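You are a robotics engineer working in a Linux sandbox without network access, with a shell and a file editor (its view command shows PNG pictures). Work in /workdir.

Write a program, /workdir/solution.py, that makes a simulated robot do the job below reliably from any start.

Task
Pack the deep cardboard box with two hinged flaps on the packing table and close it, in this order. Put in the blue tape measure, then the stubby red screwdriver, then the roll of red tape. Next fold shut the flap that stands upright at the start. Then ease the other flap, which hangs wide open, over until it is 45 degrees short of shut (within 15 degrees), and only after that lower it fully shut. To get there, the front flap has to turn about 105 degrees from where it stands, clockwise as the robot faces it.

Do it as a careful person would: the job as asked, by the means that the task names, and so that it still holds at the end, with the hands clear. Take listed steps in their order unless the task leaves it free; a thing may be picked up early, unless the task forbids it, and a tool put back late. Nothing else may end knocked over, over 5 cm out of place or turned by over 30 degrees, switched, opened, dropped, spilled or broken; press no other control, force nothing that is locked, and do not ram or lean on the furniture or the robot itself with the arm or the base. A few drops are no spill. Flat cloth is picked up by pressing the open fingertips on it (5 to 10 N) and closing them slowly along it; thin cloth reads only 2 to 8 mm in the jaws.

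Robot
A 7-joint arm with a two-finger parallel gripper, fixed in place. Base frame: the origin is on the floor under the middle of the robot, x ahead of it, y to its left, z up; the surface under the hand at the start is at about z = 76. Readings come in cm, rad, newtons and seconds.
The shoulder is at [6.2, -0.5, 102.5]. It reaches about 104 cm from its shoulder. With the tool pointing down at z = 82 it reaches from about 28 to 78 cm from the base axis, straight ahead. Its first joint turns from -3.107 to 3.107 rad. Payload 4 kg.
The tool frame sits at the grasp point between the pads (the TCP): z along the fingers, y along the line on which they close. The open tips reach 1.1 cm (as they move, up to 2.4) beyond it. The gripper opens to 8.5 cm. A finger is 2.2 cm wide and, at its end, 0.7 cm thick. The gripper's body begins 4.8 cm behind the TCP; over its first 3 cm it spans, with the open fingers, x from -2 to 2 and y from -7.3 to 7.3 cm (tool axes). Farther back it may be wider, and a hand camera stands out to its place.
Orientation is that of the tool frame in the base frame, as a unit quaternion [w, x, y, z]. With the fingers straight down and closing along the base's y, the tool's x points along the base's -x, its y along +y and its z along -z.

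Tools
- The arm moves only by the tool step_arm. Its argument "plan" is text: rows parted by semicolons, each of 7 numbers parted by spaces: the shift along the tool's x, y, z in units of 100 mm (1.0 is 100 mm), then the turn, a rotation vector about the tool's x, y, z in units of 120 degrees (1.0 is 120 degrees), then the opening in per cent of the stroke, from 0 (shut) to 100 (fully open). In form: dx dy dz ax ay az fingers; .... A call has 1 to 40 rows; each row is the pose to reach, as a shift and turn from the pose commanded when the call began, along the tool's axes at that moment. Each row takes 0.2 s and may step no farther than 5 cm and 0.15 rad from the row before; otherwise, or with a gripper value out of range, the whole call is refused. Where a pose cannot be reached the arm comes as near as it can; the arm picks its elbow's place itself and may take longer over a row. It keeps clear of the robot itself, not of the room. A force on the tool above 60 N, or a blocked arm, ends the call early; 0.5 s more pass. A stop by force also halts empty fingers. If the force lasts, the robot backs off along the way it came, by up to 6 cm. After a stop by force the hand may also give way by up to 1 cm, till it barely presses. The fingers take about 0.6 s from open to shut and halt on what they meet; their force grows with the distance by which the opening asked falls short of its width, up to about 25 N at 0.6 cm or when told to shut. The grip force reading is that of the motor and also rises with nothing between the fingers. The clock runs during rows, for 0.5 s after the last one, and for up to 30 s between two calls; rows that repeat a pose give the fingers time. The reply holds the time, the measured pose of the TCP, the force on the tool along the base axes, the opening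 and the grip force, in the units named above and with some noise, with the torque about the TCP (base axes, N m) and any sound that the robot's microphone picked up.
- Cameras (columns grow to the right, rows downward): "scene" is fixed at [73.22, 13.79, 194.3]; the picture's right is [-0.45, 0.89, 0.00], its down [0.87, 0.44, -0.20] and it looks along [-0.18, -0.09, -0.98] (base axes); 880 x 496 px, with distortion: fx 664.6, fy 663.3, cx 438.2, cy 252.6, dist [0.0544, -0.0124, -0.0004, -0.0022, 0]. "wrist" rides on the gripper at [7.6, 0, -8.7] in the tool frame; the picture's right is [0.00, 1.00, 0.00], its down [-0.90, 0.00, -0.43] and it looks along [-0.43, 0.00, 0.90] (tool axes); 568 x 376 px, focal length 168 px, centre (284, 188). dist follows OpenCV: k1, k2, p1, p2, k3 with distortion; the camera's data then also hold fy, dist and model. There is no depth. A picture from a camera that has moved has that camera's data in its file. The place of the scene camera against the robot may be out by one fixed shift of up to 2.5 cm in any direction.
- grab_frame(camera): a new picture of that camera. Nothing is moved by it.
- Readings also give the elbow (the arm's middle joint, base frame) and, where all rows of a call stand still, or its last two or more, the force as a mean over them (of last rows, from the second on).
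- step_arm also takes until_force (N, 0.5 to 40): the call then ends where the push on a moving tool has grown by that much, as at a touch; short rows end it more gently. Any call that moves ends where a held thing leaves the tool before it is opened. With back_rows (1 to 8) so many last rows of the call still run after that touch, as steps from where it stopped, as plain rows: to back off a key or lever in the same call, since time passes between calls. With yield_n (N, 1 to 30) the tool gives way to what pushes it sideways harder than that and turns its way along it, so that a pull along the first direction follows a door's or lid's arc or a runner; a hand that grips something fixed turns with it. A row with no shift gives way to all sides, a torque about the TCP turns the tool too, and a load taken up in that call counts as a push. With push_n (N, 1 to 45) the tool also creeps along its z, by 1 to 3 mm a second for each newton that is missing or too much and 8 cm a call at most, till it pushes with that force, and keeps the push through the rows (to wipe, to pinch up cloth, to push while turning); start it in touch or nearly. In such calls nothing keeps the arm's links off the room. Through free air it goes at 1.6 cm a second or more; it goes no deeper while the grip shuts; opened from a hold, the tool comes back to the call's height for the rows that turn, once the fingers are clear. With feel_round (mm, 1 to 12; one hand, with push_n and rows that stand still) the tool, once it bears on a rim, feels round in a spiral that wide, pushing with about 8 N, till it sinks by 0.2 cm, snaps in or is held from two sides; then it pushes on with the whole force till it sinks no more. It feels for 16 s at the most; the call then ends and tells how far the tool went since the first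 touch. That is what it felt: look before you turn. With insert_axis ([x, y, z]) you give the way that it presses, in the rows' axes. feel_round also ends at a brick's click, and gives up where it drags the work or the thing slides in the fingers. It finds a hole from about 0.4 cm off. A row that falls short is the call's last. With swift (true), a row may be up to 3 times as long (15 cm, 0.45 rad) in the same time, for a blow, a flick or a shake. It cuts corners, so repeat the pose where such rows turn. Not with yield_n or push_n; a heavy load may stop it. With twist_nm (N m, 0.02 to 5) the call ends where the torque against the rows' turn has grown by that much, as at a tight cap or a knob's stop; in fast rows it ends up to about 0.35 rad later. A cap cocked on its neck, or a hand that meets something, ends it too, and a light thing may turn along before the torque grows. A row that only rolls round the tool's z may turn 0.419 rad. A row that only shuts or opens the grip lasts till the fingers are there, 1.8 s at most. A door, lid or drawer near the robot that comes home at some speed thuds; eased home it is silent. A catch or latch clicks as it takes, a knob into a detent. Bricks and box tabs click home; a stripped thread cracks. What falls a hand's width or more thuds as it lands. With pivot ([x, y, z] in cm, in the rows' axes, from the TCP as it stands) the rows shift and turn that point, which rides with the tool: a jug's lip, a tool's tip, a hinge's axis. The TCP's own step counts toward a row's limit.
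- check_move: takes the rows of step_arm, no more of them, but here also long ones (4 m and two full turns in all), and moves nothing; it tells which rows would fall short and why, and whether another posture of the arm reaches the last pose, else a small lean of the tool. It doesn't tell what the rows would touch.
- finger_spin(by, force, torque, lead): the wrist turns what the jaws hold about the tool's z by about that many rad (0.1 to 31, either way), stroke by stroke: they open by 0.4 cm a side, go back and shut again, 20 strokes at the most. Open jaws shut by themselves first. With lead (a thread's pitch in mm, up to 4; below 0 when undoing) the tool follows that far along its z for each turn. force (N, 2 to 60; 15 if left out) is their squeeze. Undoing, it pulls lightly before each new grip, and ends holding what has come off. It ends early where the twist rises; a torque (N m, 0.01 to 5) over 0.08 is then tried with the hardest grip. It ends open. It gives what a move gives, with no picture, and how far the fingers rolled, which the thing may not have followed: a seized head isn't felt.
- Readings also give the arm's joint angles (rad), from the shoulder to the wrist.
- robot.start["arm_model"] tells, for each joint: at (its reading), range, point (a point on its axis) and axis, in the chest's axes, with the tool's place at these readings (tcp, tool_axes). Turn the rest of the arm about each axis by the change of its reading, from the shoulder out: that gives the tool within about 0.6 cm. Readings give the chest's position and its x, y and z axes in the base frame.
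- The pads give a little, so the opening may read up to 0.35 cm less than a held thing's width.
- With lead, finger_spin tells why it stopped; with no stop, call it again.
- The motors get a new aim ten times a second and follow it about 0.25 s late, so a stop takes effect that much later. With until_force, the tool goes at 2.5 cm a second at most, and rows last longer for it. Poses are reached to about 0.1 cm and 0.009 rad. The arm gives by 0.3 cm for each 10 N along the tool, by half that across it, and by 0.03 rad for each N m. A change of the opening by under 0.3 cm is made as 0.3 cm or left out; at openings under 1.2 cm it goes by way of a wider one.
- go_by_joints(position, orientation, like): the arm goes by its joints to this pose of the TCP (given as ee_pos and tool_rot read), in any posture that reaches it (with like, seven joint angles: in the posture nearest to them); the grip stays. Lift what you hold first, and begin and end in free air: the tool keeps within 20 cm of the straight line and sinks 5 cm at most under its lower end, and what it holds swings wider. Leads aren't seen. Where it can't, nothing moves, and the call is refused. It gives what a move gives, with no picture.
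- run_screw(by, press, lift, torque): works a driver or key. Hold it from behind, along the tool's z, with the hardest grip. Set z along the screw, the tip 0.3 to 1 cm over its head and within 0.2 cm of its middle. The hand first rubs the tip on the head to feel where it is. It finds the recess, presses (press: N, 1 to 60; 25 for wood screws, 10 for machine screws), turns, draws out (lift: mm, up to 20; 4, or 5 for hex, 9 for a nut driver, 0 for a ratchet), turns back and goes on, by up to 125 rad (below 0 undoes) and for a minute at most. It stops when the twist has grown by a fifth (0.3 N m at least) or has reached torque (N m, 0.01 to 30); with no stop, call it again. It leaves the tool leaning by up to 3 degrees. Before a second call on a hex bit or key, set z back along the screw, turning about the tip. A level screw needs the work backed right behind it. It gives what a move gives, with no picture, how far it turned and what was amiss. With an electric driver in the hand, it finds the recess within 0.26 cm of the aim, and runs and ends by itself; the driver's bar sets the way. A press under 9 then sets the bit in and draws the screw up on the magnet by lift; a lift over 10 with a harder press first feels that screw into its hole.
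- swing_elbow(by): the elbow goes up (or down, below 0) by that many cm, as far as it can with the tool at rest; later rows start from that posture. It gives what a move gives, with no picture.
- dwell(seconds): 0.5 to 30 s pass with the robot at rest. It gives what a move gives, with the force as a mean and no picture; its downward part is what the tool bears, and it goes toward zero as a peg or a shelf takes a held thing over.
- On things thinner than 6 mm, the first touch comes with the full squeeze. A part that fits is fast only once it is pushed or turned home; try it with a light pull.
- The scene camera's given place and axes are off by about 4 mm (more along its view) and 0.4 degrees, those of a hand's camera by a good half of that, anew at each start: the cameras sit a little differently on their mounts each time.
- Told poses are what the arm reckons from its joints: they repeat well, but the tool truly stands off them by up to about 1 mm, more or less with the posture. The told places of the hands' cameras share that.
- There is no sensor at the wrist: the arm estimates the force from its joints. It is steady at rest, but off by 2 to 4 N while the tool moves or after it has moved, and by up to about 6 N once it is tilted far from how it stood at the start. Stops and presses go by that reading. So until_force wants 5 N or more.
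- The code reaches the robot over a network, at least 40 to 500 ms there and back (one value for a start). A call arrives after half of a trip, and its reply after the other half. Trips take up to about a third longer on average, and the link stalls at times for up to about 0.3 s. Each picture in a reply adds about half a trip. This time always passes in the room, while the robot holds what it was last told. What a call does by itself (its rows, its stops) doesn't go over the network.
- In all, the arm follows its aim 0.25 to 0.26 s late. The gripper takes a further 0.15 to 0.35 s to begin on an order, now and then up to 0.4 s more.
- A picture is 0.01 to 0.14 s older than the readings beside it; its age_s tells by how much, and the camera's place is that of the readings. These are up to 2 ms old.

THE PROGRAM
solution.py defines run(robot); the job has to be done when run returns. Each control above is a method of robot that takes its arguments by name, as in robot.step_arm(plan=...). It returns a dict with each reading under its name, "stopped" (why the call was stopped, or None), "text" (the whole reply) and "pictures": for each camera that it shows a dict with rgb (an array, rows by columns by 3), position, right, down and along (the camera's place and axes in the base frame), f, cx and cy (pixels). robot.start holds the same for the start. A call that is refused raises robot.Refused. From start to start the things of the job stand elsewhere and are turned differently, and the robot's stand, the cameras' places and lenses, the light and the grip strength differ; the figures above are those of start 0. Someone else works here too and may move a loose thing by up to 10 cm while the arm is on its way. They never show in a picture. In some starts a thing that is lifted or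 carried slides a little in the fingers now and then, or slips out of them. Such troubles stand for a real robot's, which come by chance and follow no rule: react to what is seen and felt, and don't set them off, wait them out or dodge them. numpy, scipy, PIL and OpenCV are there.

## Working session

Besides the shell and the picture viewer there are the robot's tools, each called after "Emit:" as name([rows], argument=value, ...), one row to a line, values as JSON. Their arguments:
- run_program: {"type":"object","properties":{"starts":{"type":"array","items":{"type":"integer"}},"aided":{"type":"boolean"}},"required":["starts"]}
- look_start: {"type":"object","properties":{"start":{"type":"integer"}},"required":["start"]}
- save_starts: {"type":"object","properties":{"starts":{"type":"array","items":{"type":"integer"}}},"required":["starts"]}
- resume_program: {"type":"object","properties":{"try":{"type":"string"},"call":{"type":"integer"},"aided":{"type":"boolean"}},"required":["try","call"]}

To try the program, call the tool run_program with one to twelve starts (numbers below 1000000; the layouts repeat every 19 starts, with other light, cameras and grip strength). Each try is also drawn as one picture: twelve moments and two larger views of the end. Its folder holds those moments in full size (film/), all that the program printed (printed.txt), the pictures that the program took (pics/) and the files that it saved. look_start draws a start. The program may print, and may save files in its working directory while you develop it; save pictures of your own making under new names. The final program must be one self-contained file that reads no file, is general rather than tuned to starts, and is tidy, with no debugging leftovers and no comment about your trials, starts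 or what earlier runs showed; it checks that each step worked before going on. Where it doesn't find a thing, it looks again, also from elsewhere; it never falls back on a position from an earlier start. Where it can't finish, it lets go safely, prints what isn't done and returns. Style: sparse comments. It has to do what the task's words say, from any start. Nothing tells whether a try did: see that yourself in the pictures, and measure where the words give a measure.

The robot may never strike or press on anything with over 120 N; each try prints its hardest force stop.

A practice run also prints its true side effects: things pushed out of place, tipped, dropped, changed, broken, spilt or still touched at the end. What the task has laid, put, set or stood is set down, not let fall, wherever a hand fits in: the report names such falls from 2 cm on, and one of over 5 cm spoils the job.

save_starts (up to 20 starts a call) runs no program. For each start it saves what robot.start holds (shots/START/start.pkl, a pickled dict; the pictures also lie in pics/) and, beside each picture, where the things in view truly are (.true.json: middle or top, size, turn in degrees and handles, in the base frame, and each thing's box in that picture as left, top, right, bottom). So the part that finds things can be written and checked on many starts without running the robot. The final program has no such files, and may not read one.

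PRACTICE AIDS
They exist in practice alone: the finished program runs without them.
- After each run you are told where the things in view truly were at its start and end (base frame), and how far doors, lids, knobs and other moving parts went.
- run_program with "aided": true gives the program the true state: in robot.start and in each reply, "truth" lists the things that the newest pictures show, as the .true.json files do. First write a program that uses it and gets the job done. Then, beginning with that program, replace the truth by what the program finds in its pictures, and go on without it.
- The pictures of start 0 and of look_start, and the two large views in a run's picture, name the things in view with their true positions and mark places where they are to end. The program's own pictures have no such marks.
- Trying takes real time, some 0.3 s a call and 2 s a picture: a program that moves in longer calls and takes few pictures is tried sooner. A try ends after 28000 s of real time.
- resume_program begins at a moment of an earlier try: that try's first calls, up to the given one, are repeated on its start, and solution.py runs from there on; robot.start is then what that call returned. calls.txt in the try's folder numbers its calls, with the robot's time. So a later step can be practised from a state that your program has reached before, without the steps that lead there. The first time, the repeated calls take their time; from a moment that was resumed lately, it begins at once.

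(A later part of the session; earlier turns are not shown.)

```bash
cd /workdir/dev && ls -la . src && cat mk.sh && wc -l src/*.py && cat src/p0_head.py src/p1_arm.py
```

```text
.:
total 196
drwxr-xr-x 5 agent agent 4096 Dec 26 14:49 .
drwxr-xr-x 7 agent agent 4096 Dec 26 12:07 ..
-rw-r--r-- 1 agent agent  871 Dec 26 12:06 a1.py
-rw-r--r-- 1 agent agent  966 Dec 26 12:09 a2.py
-rw-r--r-- 1 agent agent  759 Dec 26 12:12 a3.py
-rw-r--r-- 1 agent agent  581 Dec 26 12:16 a4.py
-rw-r--r-- 1 agent agent 2859 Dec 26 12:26 aided1.py
-rw-r--r-- 1 agent agent  634 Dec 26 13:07 an2.py
-rw-r--r-- 1 agent agent  359 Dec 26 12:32 d1.py
-rw-r--r-- 1 agent agent 1070 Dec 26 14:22 d10.py
-rw-r--r-- 1 agent agent  406 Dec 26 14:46 d11.py
-rw-r--r-- 1 agent agent  597 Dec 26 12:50 d2.py
-rw-r--r-- 1 agent agent  754 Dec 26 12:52 d3.py
-rw-r--r-- 1 agent agent 1265 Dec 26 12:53 d4.py
-rw-r--r-- 1 agent agent 1084 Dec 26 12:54 d5.py
-rw-r--r-- 1 agent agent  747 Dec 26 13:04 d6.py
-rw-r--r-- 1 agent agent  790 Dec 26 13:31 d7.py
-rw-r--r-- 1 agent agent  582 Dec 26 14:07 d8.py
-rw-r--r-- 1 agent agent  433 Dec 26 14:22 d9.py
-rw-r--r-- 1 agent agent 5420 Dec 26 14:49 devlog.py
-rw-r--r-- 1 agent agent  661 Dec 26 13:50 follow_snip.py
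-rw-r--r-- 1 agent agent  459 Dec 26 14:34 inj_drop_lift.py
-rw-r--r-- 1 agent agent   39 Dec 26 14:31 inj_measure_only.py
-rw-r--r-- 1 agent agent 1658 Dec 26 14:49 inj_wall.py
-rw-r--r-- 1 agent agent  759 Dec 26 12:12 kin0.py
-rw-r--r-- 1 agent agent 1973 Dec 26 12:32 lib.py
-rwxr-xr-x 1 agent agent  204 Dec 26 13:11 mk.sh
-rwxr-xr-x 1 agent agent  361 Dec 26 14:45 show.sh
drwxr-xr-x 2 agent agent 4096 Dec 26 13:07 src
drwxr-xr-x 2 agent agent 4096 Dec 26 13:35 src_v1
drwxr-xr-x 2 agent agent 4096 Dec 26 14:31 src_v2
-rw-r--r-- 1 agent agent  838 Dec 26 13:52 t_box.py
-rw-r--r-- 1 agent agent 1342 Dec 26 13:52 t_box2.py
-rw-r--r-- 1 agent agent  842 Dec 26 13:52 t_chk.py
-rw-r--r-- 1 agent agent  427 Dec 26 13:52 t_flap.py
-rw-r--r-- 1 agent agent 1377 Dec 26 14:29 t_held.py
-rw-r--r-- 1 agent agent  802 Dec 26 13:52 t_in.py
-rw-r--r-- 1 agent agent 1570 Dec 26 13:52 t_in2.py
-rw-r--r-- 1 agent agent 2094 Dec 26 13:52 t_plan.py
-rw-r--r-- 1 agent agent 1022 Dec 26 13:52 t_push.py
-rw-r--r-- 1 agent agent  743 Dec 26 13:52 t_push2.py
-rw-r--r-- 1 agent agent  653 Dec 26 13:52 t_sweep.py
-rw-r--r-- 1 agent agent 1431 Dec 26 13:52 t_thing.py
-rw-r--r-- 1 agent agent 1442 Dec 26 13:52 t_thing2.py
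-rw-r--r-- 1 agent agent 1137 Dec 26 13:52 t_wall.py
-rw-r--r-- 1 agent agent 1504 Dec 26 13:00 tray0.py
-rw-r--r-- 1 agent agent 2140 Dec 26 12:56 tune.py
-rw-r--r-- 1 agent agent  782 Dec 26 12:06 util.py

src:
total 84
drwxr-xr-x 2 agent agent  4096 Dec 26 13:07 .
drwxr-xr-x 5 agent agent  4096 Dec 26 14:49 ..
-rw-r--r-- 1 agent agent  1407 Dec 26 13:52 p0_head.py
-rw-r--r-- 1 agent agent 15848 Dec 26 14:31 p1_arm.py
-rw-r--r-- 1 agent agent 11613 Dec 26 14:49 p2_plan.py
-rw-r--r-- 1 agent agent 17445 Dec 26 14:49 p3_see.py
-rw-r--r-- 1 agent agent  5458 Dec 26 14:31 p4_move.py
-rw-r--r-- 1 agent agent 13569 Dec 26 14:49 p5_job.py
#!/bin/bash
cd /workdir/dev
if [ "$1" = final ]; then cat src/p*.py > ../solution.py; else cat src/p*.py devlog.py > ../solution.py; fi
python -c "compile(open('/workdir/solution.py').read(),'s','exec')"
   59 src/p0_head.py
  315 src/p1_arm.py
  237 src/p2_plan.py
  336 src/p3_see.py
  119 src/p4_move.py
  292 src/p5_job.py
 1358 total
"""Pack three things into a deep two-flap box, then fold its flaps shut. Units: cm, rad, N."""
from collections import namedtuple
from contextlib import suppress
from dataclasses import dataclass, replace
from functools import cached_property, partial
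from itertools import cycle

import cv2
import numpy as np
from scipy.sparse.csgraph import dijkstra
from scipy.spatial.transform import Rotation

UP = np.array([0.0, 0.0, 1.0])
TABLE = 76.0
RIM = TABLE + 27.0
BOX_HALF = np.array([20.0, 10.45])
TRAY_HALF = np.array([18.5, 18.5, 4.7])
WALL = 0.4
HINGE = 19.8
FLAP_LENGTH = 19.1
BACK, FRONT = -1, 1
FULL_OPEN = 8.5
CAMERA_AT = np.array([7.6, 0.0, -8.7])
CAMERA_ALONG = np.array([-0.43, 0.0, 0.903])


class Trouble(Exception):
    """A step of the job could not be done."""


def unit(v):
    return v / np.maximum(np.linalg.norm(v, axis=-1, keepdims=True), 1e-9)


def skew(v):
    return np.cross(np.eye(3), v[..., None, :])


def heading(angle):
    return np.array([np.cos(angle), np.sin(angle), 0.0])


def level_axes(yaw):
    return np.column_stack([heading(yaw), heading(yaw + np.pi / 2), UP])


def beyond(value, low, high):
    return value - np.clip(value, low, high)


def columns(*parts):
    return np.stack(np.broadcast_arrays(*parts), -1)


def tool_pose(reply):
    w, x, y, z = reply["tool_rot"]
    return np.array(reply["ee_pos"], float), Rotation.from_quat([x, y, z, w]).as_matrix()


# ---------------------------------------------------------------- the arm and the room

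# A block in the room; the parts of the robot named in `spare` are allowed to touch it.
Solid = namedtuple("Solid", "centre axes half spare", defaults=[()])
Posture = namedtuple("Posture", "turns points axes tcp tool")
UPPER_ARM, HAND, FINGER, TIP, LOAD = range(5)
STAND = [Solid(np.array([0.0, 5.0, 37.0]), np.eye(3), np.array([17.0, 19.0, 37.5])),
         Solid(np.array([6.0, 0.0, 91.0]), np.eye(3), np.array([5.0, 6.0, 16.0]), (UPPER_ARM,)),
         Solid(np.array([-8.0, 18.0, 125.0]), np.eye(3), np.array([4.0, 4.0, 55.0])),
         Solid(np.array([-6.0, 18.0, 170.0]), np.eye(3), np.array([10.0, 10.0, 12.0]))]


def tip_depth(opening):
    """How far the fingertips reach beyond the TCP."""
    return np.sqrt(5.7 ** 2 - (opening / 2 - 0.5) ** 2) - 3.2


def hand_balls(opening):
    """Balls (x, y, z, radius, part) that cover the gripper, in the tool frame."""
    balls = [(0, 0, z, 3.8, HAND) for z in (-20, -18, -16, -14, -12.5)]
    balls += [(0, y, -7.0, 2.2, HAND) for y in (-1.8, 1.8)]
    balls += [(-4.2, y, z, 1.5, HAND) for y in (-0.8, 0.8) for z in (-11.2, -9.3)]
    balls += [(6.4, y, -15.0, 1.5, HAND) for y in (-3.4, -1.1, 1.1, 3.4)]
    balls += [(4.4, y, -15.0, 1.5, HAND) for y in (-3.0, 3.0)]
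    balls += [(8.2, 0, -10.0, 2.1, HAND), (5.2, 0, -11.0, 1.0, HAND)]
    tip = tip_depth(opening)
    swing = 0.61 - np.arcsin((opening / 2 - 0.5) / 5.7)
    knuckle = np.array([2.8 + 3.15 * np.cos(swing), -8.7 + 3.15 * np.sin(swing)])
    joint = np.array([opening / 2 + 2.3, tip - 5.1])
    inner = np.array([opening / 2 + 1.1, tip - 5.0])
    for side in (-1, 1):
        for y, z in (knuckle, (knuckle + joint) / 2, joint, inner, (inner + [1.3, -8.0]) / 2):
            balls += [(x, side * y, z, 1.05, HAND) for x in (-0.95, 0.95)]
        y = side * (opening / 2 + 0.35)
        balls += [(0, y + side * 0.3, tip - 3.8, 1.3, FINGER)]
        balls += [(x, y, tip - back, 0.6, TIP) for x in (-0.6, 0.6) for back in (0.55, 2.0)]
    return balls


class Arm:
    """Kinematics, a ball model of the links, and planning among solids."""

    def __init__(self, start):
        model = start["arm_model"]
        chest, origin = np.array(start["chest axes"]), np.array(start["chest position"])
        self.at = np.array(model["at"])
        self.axis = unit(np.array(model["axis"]) @ chest)
        self.point = np.array(model["point"]) @ chest + origin
        self.tcp = np.array(model["tcp"]) @ chest + origin
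        self.tool = Rotation.from_matrix((np.array(model["tool_axes"]) @ chest).T).as_matrix()
        self.low, self.high = np.array(model["range"]).T + np.array([[0.07], [-0.07]])
        self.cross = skew(self.axis)
        self.random = np.random.default_rng(0)
        self.set_hand(FULL_OPEN)

    def set_hand(self, opening, load=()):
        """Rebuild the ball model for this opening and these balls of a held thing."""
        p, a = self.point, self.axis
        rows = [(2, p[1] + t * (p[3] - p[1]), 5.4, UPPER_ARM) for t in np.linspace(0.25, 0.9, 6)]
        rows += [(3, p[3] + s * a[3], 4.9, UPPER_ARM) for s in (-2.2, 2.2)]
        rows += [(3, p[3] + t * (p[4] - p[3]), r, HAND) for t, r in
                 ((0.2, 5.6), (0.37, 4.9), (0.54, 4.3), (0.7, 3.9), (0.85, 3.7), (1.0, 3.7))]
        for link, way in ((4, unit(p[4] - p[5])), (5, unit(p[6] - p[5]))):
            rows += [(link, p[5] + 8.0 * way, 3.7, HAND)]
            rows += [(link, p[5] + far * way + side * wide * a[5], 3.7, HAND)
                     for far, wide in ((5.5, 0.7), (2.8, 1.3)) for side in (-1, 1)]
        rows += [(5, p[5] + s * a[5], 3.7, HAND) for s in (-1.6, 1.6)]
        for *xyz, radius, part in hand_balls(opening) + [(*ball, LOAD) for ball in load]:
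            rows.append((6, self.tcp + self.tool @ xyz, radius, part))
        self.link, centres, self.radius, self.part = (np.array(c) for c in zip(*rows))
        self.offsets = [centres[self.link == i] - p[i] for i in range(7)]

    def posture(self, q):
        turn, point = np.eye(3), np.broadcast_to(self.point[0], q.shape[:-1] + (3,))
        ends = np.vstack([self.point[1:], self.tcp])
        turns, points = [], []
        for i, k in enumerate(self.cross):
            angle = (q[..., i] - self.at[i])[..., None, None]
            turn = turn @ (np.eye(3) + np.sin(angle) * k + (1 - np.cos(angle)) * (k @ k))
            turns.append(turn)
            points.append(point)
            point = point + turn @ (ends[i] - self.point[i])
        axes = np.stack([t @ a for t, a in zip(turns, self.axis)], -2)
        return Posture(turns, np.stack(points, -2), axes, point, turn @ self.tool)

    def balls(self, posture):
        return np.concatenate([posture.points[..., i, None, :] + self.offsets[i] @ turn.swapaxes(-1, -2)
                               for i, turn in enumerate(posture.turns)], -2)

    def gaps(self, balls, solids, with_way=False):
        """Each ball's distance to the nearest solid, and the way in which it grows."""
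        gap, way = np.full(balls.shape[:-1], 99.0), np.zeros(balls.shape)
        for solid in solids:
            local = (balls - solid.centre[..., None, :]) @ solid.axes
            excess = np.abs(local) - solid.half
            out = np.maximum(excess, 0)
            most = np.maximum(np.maximum(excess[..., 0], excess[..., 1]), excess[..., 2])
            far = np.sqrt(np.einsum("...i,...i", out, out)) + np.minimum(most, 0) - self.radius
            for part in solid.spare:
                far[..., self.part == part] = 99.0
            nearer = far < gap
            gap = np.where(nearer, far, gap)
            if with_way:
                out = (out + 1e-6 * (excess == most[..., None])) * np.sign(local)
                way = np.where(nearer[..., None], out @ solid.axes.swapaxes(-1, -2), way)
        return (gap, unit(way)) if with_way else gap

    def clearance(self, q, solids):
        return self.gaps(self.balls(self.posture(q)), solids).min(-1)

    @staticmethod
    def jacobian(posture):
        return np.concatenate([np.cross(posture.axes, posture.tcp[..., None, :] - posture.points), posture.axes], -1)

    def knot_terms(self, q, now, task, solids, margin):
        """Residuals and their derivatives at each knot: the task, nearness to solids, joint comfort."""
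        jac, tiny = self.jacobian(now), 1e-4
        miss = task(now.tcp, now.tool)
        nudged = task(now.tcp + tiny * np.moveaxis(jac[..., :3], -2, 0),
                      now.tool + tiny * skew(np.moveaxis(now.axes, -2, 0)) @ now.tool)
        terms = [(miss, np.moveaxis(nudged - miss, 0, -1) / tiny)]
        if solids:
            balls = self.balls(now)
            gap, way = self.gaps(balls, solids, with_way=True)
            near = np.maximum(1 - gap / margin, 0)
            slope = (np.cross(balls, way) @ now.axes.swapaxes(-1, -2)
                     - way @ np.cross(now.axes, now.points).swapaxes(-1, -2))
            slope *= np.arange(7) <= self.link[:, None]
            bent = np.minimum(near, 1.5)
            terms.append((3 * bent * (2 * near - bent), -6 / margin * bent[..., None] * slope))
        over = beyond(q, self.low + 0.2, self.high - 0.12)
        ease = np.array([0, 0, 0.2, 0, 0.1, 0, 0.03])
        terms += [(6 * over, 6 * (over != 0)[..., None] * np.eye(7)),
                  (ease * q, np.broadcast_to(np.diag(ease), q.shape + (7,)))]
        return np.concatenate([t[0] for t in terms], -1), np.concatenate([t[1] for t in terms], -2)

    def linearise(self, q, task, solids, margin, natural):
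        count, knots = q.shape[:2]
        now = self.posture(q)
        miss, slope = self.knot_terms(q, now, task, solids, margin)
        cost = (miss ** 2).sum((1, 2))
        grad = np.einsum("bnm,bnmj->bnj", miss, slope)
        hess = np.zeros((count, knots, knots, 7, 7))
        k = np.arange(knots)
        hess[:, k, k] = slope.swapaxes(-1, -2) @ slope
        if knots > 1:
            weight = np.broadcast_to(6.0 * np.eye(7), (count, knots - 1, 7, 7))
            if natural:  # step_arm adds no motion along the null space of the Jacobian
                jac = self.jacobian(self.posture((q[:, 1:] + q[:, :-1]) / 2))
                null = np.linalg.svd(jac)[0][..., -1]
                weight = weight + 2000 * null[..., :, None] * null[..., None, :]
            step = np.diff(q, axis=1)
            pull = (weight @ step[..., None])[..., 0]
            cost += (pull * step).sum((1, 2))
            grad[:, 1:] += pull
            grad[:, :-1] -= pull
            hess[:, k[1:], k[1:]] += weight
            hess[:, k[:-1], k[:-1]] += weight
            hess[:, k[1:], k[:-1]] -= weight
            hess[:, k[:-1], k[1:]] -= weight
        return cost, grad.reshape(count, -1), hess.swapaxes(2, 3).reshape(count, 7 * knots, -1)

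    def optimise(self, q, task, solids, margin=3.0, rounds=20, natural=True, pinned=()):
        """Improve a batch of joint paths (paths, knots, 7) by damped least squares."""
        q = q.copy()
        hold = np.zeros(q.shape[1:])
        hold[list(pinned)] = 1e12
        cost, grad, hess = self.linearise(q, task, solids, margin, natural)
        damping = np.full(len(q), 10.0)
        for _ in range(rounds):
            stiff = hess + damping[:, None, None] * np.eye(hold.size) + np.diag(hold.ravel())
            step = np.linalg.solve(stiff, -grad[..., None]).reshape(q.shape)
            step *= np.minimum(1, 0.5 / (np.abs(step).max((1, 2), keepdims=True) + 1e-9))
            trial = np.clip(q + step, np.minimum(self.low, q), np.maximum(self.high, q))
            new = self.linearise(trial, task, solids, margin, natural)
            better = new[0] < cost
            for old, value in zip((q, cost, grad, hess), (trial, *new)):
                old[better] = value[better]
            damping = np.where(better, damping / 4, damping * 6)
        return q, cost

    def postures_for(self, task, solids, near, keep, margin=3.0, seeds=40):
        """A few unlike postures that meet a task close to the point `near`, best first."""
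        q = self.random.normal([0, 0.6, 0, 1.2, 0, 1.0, 0], [0.4, 0.3, 0.4, 0.4, 0.7, 0.6, 0], (seeds, 1, 7))
        q[..., 0] += np.arctan2(near[1], near[0] - self.point[0, 0])
        q[:, 0, 6] = np.linspace(-2.8, 2.8, seeds)
        q, _ = self.optimise(np.clip(q, self.low, self.high), task, [], rounds=12)
        q, cost = self.optimise(q, task, solids, margin, rounds=25)
        picks = []
        for i in np.argsort(cost):
            if len(picks) < keep and all(np.abs(q[i] - q[j]).max() > 0.5 for j in picks):
                picks.append(i)
        return q[picks]

    def grow(self, q, knots, stage, margin=3.0):
        """Draw single postures out into paths; stage(s) gives the task and solids, s of the way out."""
        q = np.repeat(q, knots, axis=1)
        for share in np.linspace(0, 1, 8)[1:-1]:
            q, _ = self.optimise(q, *stage(share), margin, rounds=5)
        return self.optimise(q, *stage(1.0), margin, rounds=25)

    def route(self, start, goal, solids, margin):
        """Joint waypoints from start to goal that keep clear of the solids, or None."""
        def gaps(q):
            balls = self.balls(self.posture(q))
            return columns(*(self.gaps(balls, [solid]).min(-1) for solid in solids))

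        def clear(a, b):
            """Near its ends, the route may be as close to a solid as they are."""
            q = np.linspace(a, b, int(np.abs(b - a) @ [40, 40, 25, 25, 14, 14, 5]) + 3)
            away = np.linalg.norm(q[:, None] - ends, axis=-1, keepdims=True)
            return np.all(gaps(q) >= np.minimum(margin, (end_gaps - 0.3 + 4 * away).min(1)))

        ends = np.array([start, goal])
        end_gaps = gaps(ends)
        if clear(start, goal):
            return ends
        for spread in (0.3, 0.5, 0.8):
            share = np.clip(self.random.uniform(-0.4, 1.4, (500, 1)), 0, 1)
            nodes = start + share * (goal - start) + self.random.normal(
                size=(500, 7)) * self.random.uniform(0.2, 1, (500, 1)) * spread
            nodes = np.clip(nodes, self.low + 0.05, self.high - 0.05)
            nodes = np.vstack([ends, nodes[self.clearance(nodes, solids) > margin + 1][:220]])
            tcp = self.posture(nodes).tcp
            length = (np.linalg.norm((nodes[:, None] - nodes) * [1, 1, 0.7, 0.7, 0.5, 0.5, 0.2], axis=-1)
                      + np.linalg.norm(tcp[:, None] - tcp, axis=-1) / 30) ** 1.3 + 0.1
            known = {}
            while len(known) < 400:
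                far, parent = dijkstra(length, indices=1, return_predecessors=True)
                if np.isinf(far[0]):
                    break
                chain = [0]
                while chain[-1] != 1:
                    chain.append(parent[chain[-1]])
                for a, b in zip(chain, chain[1:]):
                    if (a, b) not in known:
                        known[a, b] = clear(nodes[a], nodes[b])
                    if not known[a, b]:
                        length[a, b] = length[b, a] = np.inf
                        break
                else:
                    return nodes[chain]
        return None


@dataclass(frozen=True)
class Box:
    """The box; its long axis points from the back (upright) flap to the front flap."""
    x: float
    y: float
    yaw: float
    back: float = np.radians(90)
    front: float = np.radians(150)

    @property
    def axes(self):
        return level_axes(self.yaw)

    def place(self, local):
        return np.asarray(local, float) @ self.axes.T + [self.x, self.y, 0]

    def local(self, point):
        return (point - np.array([self.x, self.y, 0])) @ self.axes

    def holds(self, points):
        return (np.abs(self.local(points)[..., :2]) < BOX_HALF).all(-1)

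    def lies_like(self, other, far, turn):
        return np.hypot(self.x - other.x, self.y - other.y) < far and np.cos(self.yaw - other.yaw) > np.cos(turn)

    def angle(self, end):
        return self.front if end == FRONT else self.back

    def with_angle(self, end, angle):
        return replace(self, **{"front" if end == FRONT else "back": angle})

    def flap_frame(self, end, angle):
        """The hinge's middle, and the axes: out along the flap, along the hinge, off its outer face."""
        cos, sin = np.cos(angle)[..., None], np.sin(angle)[..., None]
        out, side = end * self.axes[:, 0], self.axes[:, 1]
        return self.place([end * HINGE, 0, RIM + 0.1]), columns(sin * UP - cos * out, side, sin * out + cos * UP)

    def flap(self, end, angle=None, spare=()):
        hinge, axes = self.flap_frame(end, self.angle(end) if angle is None else angle)
        return Solid(hinge + axes[..., 0] * FLAP_LENGTH / 2, axes,
                     np.array([FLAP_LENGTH / 2, BOX_HALF[1], WALL / 2]), spare)

    def block(self, spare=()):
        return Solid(self.place([0, 0, (TABLE + RIM) / 2]), self.axes, np.r_[BOX_HALF, (RIM - TABLE) / 2], spare)

    def flaps(self):
        return [self.flap(BACK), self.flap(FRONT)]

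    def over_front_flap(self):
        """Where a load should not be carried."""
        centre = self.place([HINGE + FLAP_LENGTH / 2 + 1, 0, RIM + 40])
        return Solid(centre, self.axes, np.array([FLAP_LENGTH / 2, BOX_HALF[1], 40]), (UPPER_ARM, HAND, FINGER, TIP))

    def shell(self):
        return walls_of(self.block()) + self.flaps()


def walls_of(carton):
    walls = []
    for axis in (0, 1):
        half = np.where(np.arange(3) == axis, WALL / 2, carton.half)
        shift = carton.axes[:, axis] * (carton.half[axis] - WALL / 2)
        walls += [Solid(carton.centre + side * shift, carton.axes, half) for side in (-1, 1)]
    return walls


def table_top(spare=(), raised=0.0):
    return Solid(np.array([0.0, 0.0, TABLE + raised - 20]), np.eye(3), np.array([200.0, 200.0, 20.0]), spare)
```

```bash
cd /workdir/dev && cat src/p2_plan.py
```

```text
# ---------------------------------------------------------------- things and motion plans

RED, DARK, BLUE, METAL, HOLE, AROUND = range(6)


def hoops(axis, sections, centre=(0, 0, 0), count=20):
    """Points on circles round an axis; each section is (place along the axis, radius)."""
    turn = np.arange(count) * 2 * np.pi / count
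    points = np.vstack([columns(at, r * np.cos(turn), r * np.sin(turn)) for at, r in sections])
    return np.roll(points, axis, axis=1) + centre


def prism(outline, half_width):
    return np.array([(x, y, z) for x, z in outline for y in (-half_width, half_width)])


def ring_of_balls(axis, radius, size):
    return np.c_[hoops(axis, [(0, radius)], count=8), np.full(8, size)]


@dataclass(frozen=True, eq=False)
class Shape:
    """A thing in one resting pose. The jaws lie along its x and close along its y."""
    half: np.ndarray
    balls: np.ndarray
    looks: list  # convex parts as (colour, points); the first colour is the one to search for
    least_match: float
    width: float
    opening: float
    tips: float  # height of the fingertips in the grasp
    leans: tuple  # tolerable lean of the hand about y and about x
    grip: float = 0.0  # x of the place to hold
    ways: int = 1  # from how many directions it can be gripped; 0 for any

    def rolled(self, degrees, **grasp):
        """The same thing, tipped over about its x."""
        turn = Rotation.from_euler("x", degrees, degrees=True).as_matrix().T
        return replace(self, half=np.abs(self.half @ turn), balls=np.c_[self.balls[:, :3] @ turn, self.balls[:, 3]],
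                       looks=[(colour, points @ turn) for colour, points in self.looks], **grasp)


MEASURE = Shape(
    np.array([3.6, 1.6, 3.35]), ring_of_balls(1, 1.75, 1.6),
    [(DARK, np.vstack([hoops(1, [(-1.75, 2.65), (-1.4, 3.1), (1.4, 3.1), (1.75, 2.65)], (-0.25, 0, 0.1)),
                       prism([(-3.4, -3.3), (3.3, -3.3), (3.3, 0.5)], 1.25)])),
     (BLUE, prism([(1.45, 3.15), (1.45, 2.8), (2.55, 2.1), (2.55, 2.5)], 0.58)),
     *[(BLUE, hoops(1, [(y, 2.5)], (-0.25, 0, -0.1))) for y in (-1.75, 1.75)]],
    least_match=0.68, width=3.2, opening=6.0, tips=0.9, leans=(0.45, 0.22))
DRIVER = Shape(
    np.array([4.75, 1.8, 1.65]),
    np.array([[-3.1, 0, 0, 1.65], [-1.4, 0, 0, 1.65], [1.5, 0, 0, 0.6], [4.3, 0, 0, 0.45]]),
    [(RED, hoops(0, [(-4.55, 0.7), (-4.3, 1.35), (-3.55, 1.72)])),
     (DARK, hoops(0, [(-3.55, 1.7), (-2.6, 1.55), (-0.7, 1.1)])),
     (RED, hoops(0, [(-0.7, 1.18), (0.45, 1.18)])),
     (METAL, hoops(0, [(0.45, 0.2), (4.6, 0.15)], count=6))],
    least_match=0.66, width=3.4, opening=6.2, tips=0.35, leans=(0.35, 0.12), grip=-2.3)
ROLL = Shape(
    np.array([3.1, 3.1, 0.95]), ring_of_balls(2, 2.15, 0.95),
    [(RED, hoops(2, [(-0.95, 3.0), (0.95, 3.0)])), *[(HOLE, hoops(2, [(z, 1.9)])) for z in (-0.95, 0.95)]],
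    least_match=0.75, width=6.2, opening=8.5, tips=0.25, leans=(0.25, 0.04), ways=0)
FLAT_MEASURES = [MEASURE.rolled(turn, least_match=0.74, width=6.8, opening=8.5, tips=0.35, leans=(0.3, 0.06), ways=2)
                 for turn in (-90, 90)]
STANDING_ROLL = ROLL.rolled(90, least_match=0.83, width=1.9, opening=5.5, tips=1.0, leans=(0.45, 0.22), ways=1)

# What to pack, in order: its name, the ways it may lie, and where along the box it goes.
Item = namedtuple("Item", "name shapes slot")
ITEMS = [Item("tape measure", [MEASURE, *FLAT_MEASURES], -11.0),
         Item("screwdriver", [DRIVER], 11.0),
         Item("roll of tape", [ROLL, STANDING_ROLL], 0.0)]


@dataclass(frozen=True, eq=False)
class Thing:
    shape: Shape
    centre: np.ndarray
    yaw: float

    @property
    def axes(self):
        return level_axes(self.yaw)

    @property
    def grip(self):
        return self.centre + self.shape.grip * self.axes[:, 0]

    def solid(self):
        return Solid(self.centre, self.axes, self.shape.half)

    def lies_like(self, other, far, turn):
        """Whether the same grasp takes both."""
        return (self.shape.width == other.shape.width and np.linalg.norm(self.grip - other.grip) < far
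                and abs(self.askew(other.yaw)) < turn)

    def askew(self, yaw):
        """About how far jaws that lie at this yaw are turned from a way to grip it."""
        return np.sin(self.shape.ways * (yaw - self.yaw)) / max(self.shape.ways, 1)

    def points(self):
        return self.centre + self.shape.balls[:, :3] @ self.axes.T

    def load(self, tcp, tool):
        """Its balls in the frame of a tool that holds it."""
        return np.c_[(self.points() - tcp) @ tool, self.shape.balls[:, 3]]

    def carried(self, old, new):
        """The thing after the tool that holds it has gone from one pose to another."""
        turn = new[1] @ old[1].T
        x, y, _ = turn @ self.axes[:, 0]
        return Thing(self.shape, new[0] + turn @ (self.centre - old[0]), np.arctan2(y, x))

    def loosely(self):
        """The thing, to be pinched from any side: enough to slide it, not to carry it."""
        shape = replace(self.shape, ways=0, opening=FULL_OPEN, width=6.0, tips=1.2, leans=(0.35, 0.05))
        return replace(self, shape=shape)


def soft_abs(x):
    return np.sqrt(x * x + 0.001)


def best_path(arm, paths, cost, task, solids, least=0.3, limits=(1.5, 1.5, 1.5)):
    """The cheapest path that keeps `least` clear and whose first task terms keep within their limits, or None."""
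    now = arm.posture(paths)
    exact = (np.abs(task(now.tcp, now.tool)[..., :len(limits)]) < limits).all((1, 2))
    good = exact & (arm.clearance(paths, solids).min(1) >= least)
    return paths[np.argmin(np.where(good, cost, np.inf))] if good.any() else None


def plan_grasp(arm, thing, solids, start=None):
    """A path from the grasp back out to free air."""
    shape, grip = thing.shape, thing.grip
    floor = thing.centre[2] - shape.half[2]
    solids = solids + [table_top((FINGER, TIP))]
    arm.set_hand(shape.opening)

    def stage(share):
        back = share * np.array([0, 2.5, 5, 8, 11]) if share else np.zeros(1)

        def task(tcp, tool):
            x, y, z = np.moveaxis(tool, -1, 0)
            tips = tcp + (tip_depth(shape.width) + back[:, None]) * z
            sunk = 1.1 * soft_abs(x[..., 2]) + (shape.width / 2 + 0.7) * soft_abs(y[..., 2]) - 0.12
            aside = tips - (grip[2] - floor - shape.tips) * z - grip
            askew = thing.askew(np.arctan2(-y[..., 0], y[..., 1]))
            return columns(8 * aside[..., 0], 8 * aside[..., 1], 8 * (tips[..., 2] - sunk - floor - shape.tips),
                           30 * askew, x[..., 2] / shape.leans[0], y[..., 2] / shape.leans[1],
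                           10 * np.maximum(z[..., 2] + 0.6, 0))
        return task, solids

    if start is None:
        start = arm.postures_for(*stage(0), grip, keep=5)
    return best_path(arm, *arm.grow(start, 5, stage), *stage(1), 0.8, (1.5, 1.5, 1.5, 5.0, 2.5, 2.5))


def plan_set_down(arm, box, shape, load, up, solids, slot):
    """A path from the floor of the box out over its rim, for a load whose `up` is given in the tool frame."""
    solids = solids + box.shell() + [table_top((FINGER, TIP, LOAD))]
    arm.set_hand(shape.width + 1.0, load)
    lowest = np.vstack([load, [(x, y * (shape.width / 2 + 0.7), tip_depth(shape.width), 0)
                               for x in (-1.1, 1.1) for y in (-1, 1)]])
    middle = load[:, :3].mean(0)

    def stage(share):
        rise = share * np.array([0, 2, 4.5, 7, 10, 13, 16, 19, 22, 25, 28, 31]) if share else np.zeros(1)
        first = rise == 0

        def task(tcp, tool):
            heights = tcp[..., 2, None] + tool[..., 2, :] @ lowest[:, :3].T - lowest[:, 3]
            at, lean = box.local(tcp + tool @ middle), tool @ up
            sunk = np.maximum(RIM - tcp[..., 2], 0) / np.maximum(-tool[..., 2, 2], 0.5)
            neck = box.local(tcp - sunk[..., None] * tool[..., 2])
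            return columns(6 * (heights.min(-1) - TABLE - WALL - 0.5 - rise),
                           4 * beyond(at[..., 0], -15, 15), 4 * beyond(at[..., 1], -6.5, 6.5),
                           4 * beyond(neck[..., 0], -15, 15), 4 * beyond(neck[..., 1], -5.5, 5.5),
                           first * 0.25 * (at[..., 0] - slot), first * 5 * lean[..., 0], first * 5 * lean[..., 1],
                           10 * np.maximum(tool[..., 2, 2] + 0.6, 0))
        return task, solids

    paths, _ = arm.grow(arm.postures_for(*stage(0), box.place([slot, 0, 0]), keep=5), 12, stage)
    loose, bottom = stage(1)[0], arm.posture(paths[:, :1]).tcp

    def straight(tcp, tool):
        """The first centimetres run along the fingers, so that they slide off the load without pushing it."""
        aside = np.einsum("...i,...ij->...j", tcp - bottom, tool)[..., :2]
        return np.concatenate([loose(tcp, tool), 4 * aside * (np.arange(12) < 3)[:, None]], -1)

    return best_path(arm, *arm.optimise(paths, straight, solids), loose, solids)


def plan_push(arm, box, end, first, last, solids):
    """A path on which the shut fingers push a flap from one angle to another, with two knots to lead in and out.

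    The tips press on the outer face; where that is out of reach, the fingers hook over the flap's edge.
    """
    count = int(abs(first - last) / 0.17) + 2
    angles = np.r_[first, first, np.linspace(first, last, count), last, last]
    off = np.r_[2.5, 2, np.zeros(count), 2, 2.5]
    back = np.r_[5, np.zeros(count + 2), 5]
    solids = solids + [box.block((FINGER, TIP)), box.flap(-end, spare=(FINGER, TIP)), table_top(raised=8)]
    arm.set_hand(0)

    def stage(seed, share):
        knots = slice(None) if share else slice(1)
        angle = seed + share * (angles[knots] - seed)
        hinge, axes = box.flap_frame(end, angle)

        def task(tcp, tool):
            tip = tcp + (tip_depth(0) + share * back[knots, None]) * tool[..., 2]
            tip = np.einsum("...ni,nij->...nj", tip - hinge, axes)
            side_x, side_y, way = np.einsum("...nik,nij->k...nj", tool, axes)
            hook = np.clip(way[..., 2], 0, 0.8)
            flank = (1.1 * soft_abs(side_x[..., 2]) + 0.7 * soft_abs(side_y[..., 2])) / (1 - hook ** 2)
            inset = columns(FLAP_LENGTH - tip[..., 0], BOX_HALF[1] - tip[..., 1], BOX_HALF[1] + tip[..., 1])
            inward = columns(-way[..., 0], -way[..., 1], way[..., 1])
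            overhang = (inset / np.maximum(inward, 0.1)).min(-1)
            return columns(8 * (tip[..., 2] - hook * overhang - flank - WALL / 2 - share * off[knots]),
                           8 * beyond(tip[..., 0], 12.0, FLAP_LENGTH - 2.4 + 1.3 * hook),
                           8 * beyond(tip[..., 1], -8.0 - 1.3 * hook, 8.0 + 1.3 * hook),
                           0.4 * (tip[..., 0] - FLAP_LENGTH + 2.6), 0.5 * beyond(tip[..., 1], -6.5, 6.5),
                           2.0 * np.maximum(way[..., 2] + 0.3, 0), 20 * np.maximum(way[..., 2] - 0.65, 0))
        return task, solids + [box.flap(end, angle, (FINGER, TIP))]

    grown = [arm.grow(arm.postures_for(*stage(seed, 0), box.flap(end, seed).centre, keep=6),
                      len(angles), partial(stage, seed)) for seed in (first, (first + last) / 2)]
    return best_path(arm, *map(np.concatenate, zip(*grown)), *stage(first, 1))


def plan_view(arm, target, eye, solids):
    """Postures in which the hand's camera looks at `target` from near `eye`."""
    def task(tcp, tool):
        camera = tcp + tool @ CAMERA_AT
        sight = unit(target - camera) - tool @ unit(np.array([-0.1, 0, 1.0]))
        return np.concatenate([12 * sight, 0.4 * (camera - eye)], -1)

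    return arm.postures_for(task, solids, eye, keep=3, margin=7.0, seeds=12)[:, 0]
```

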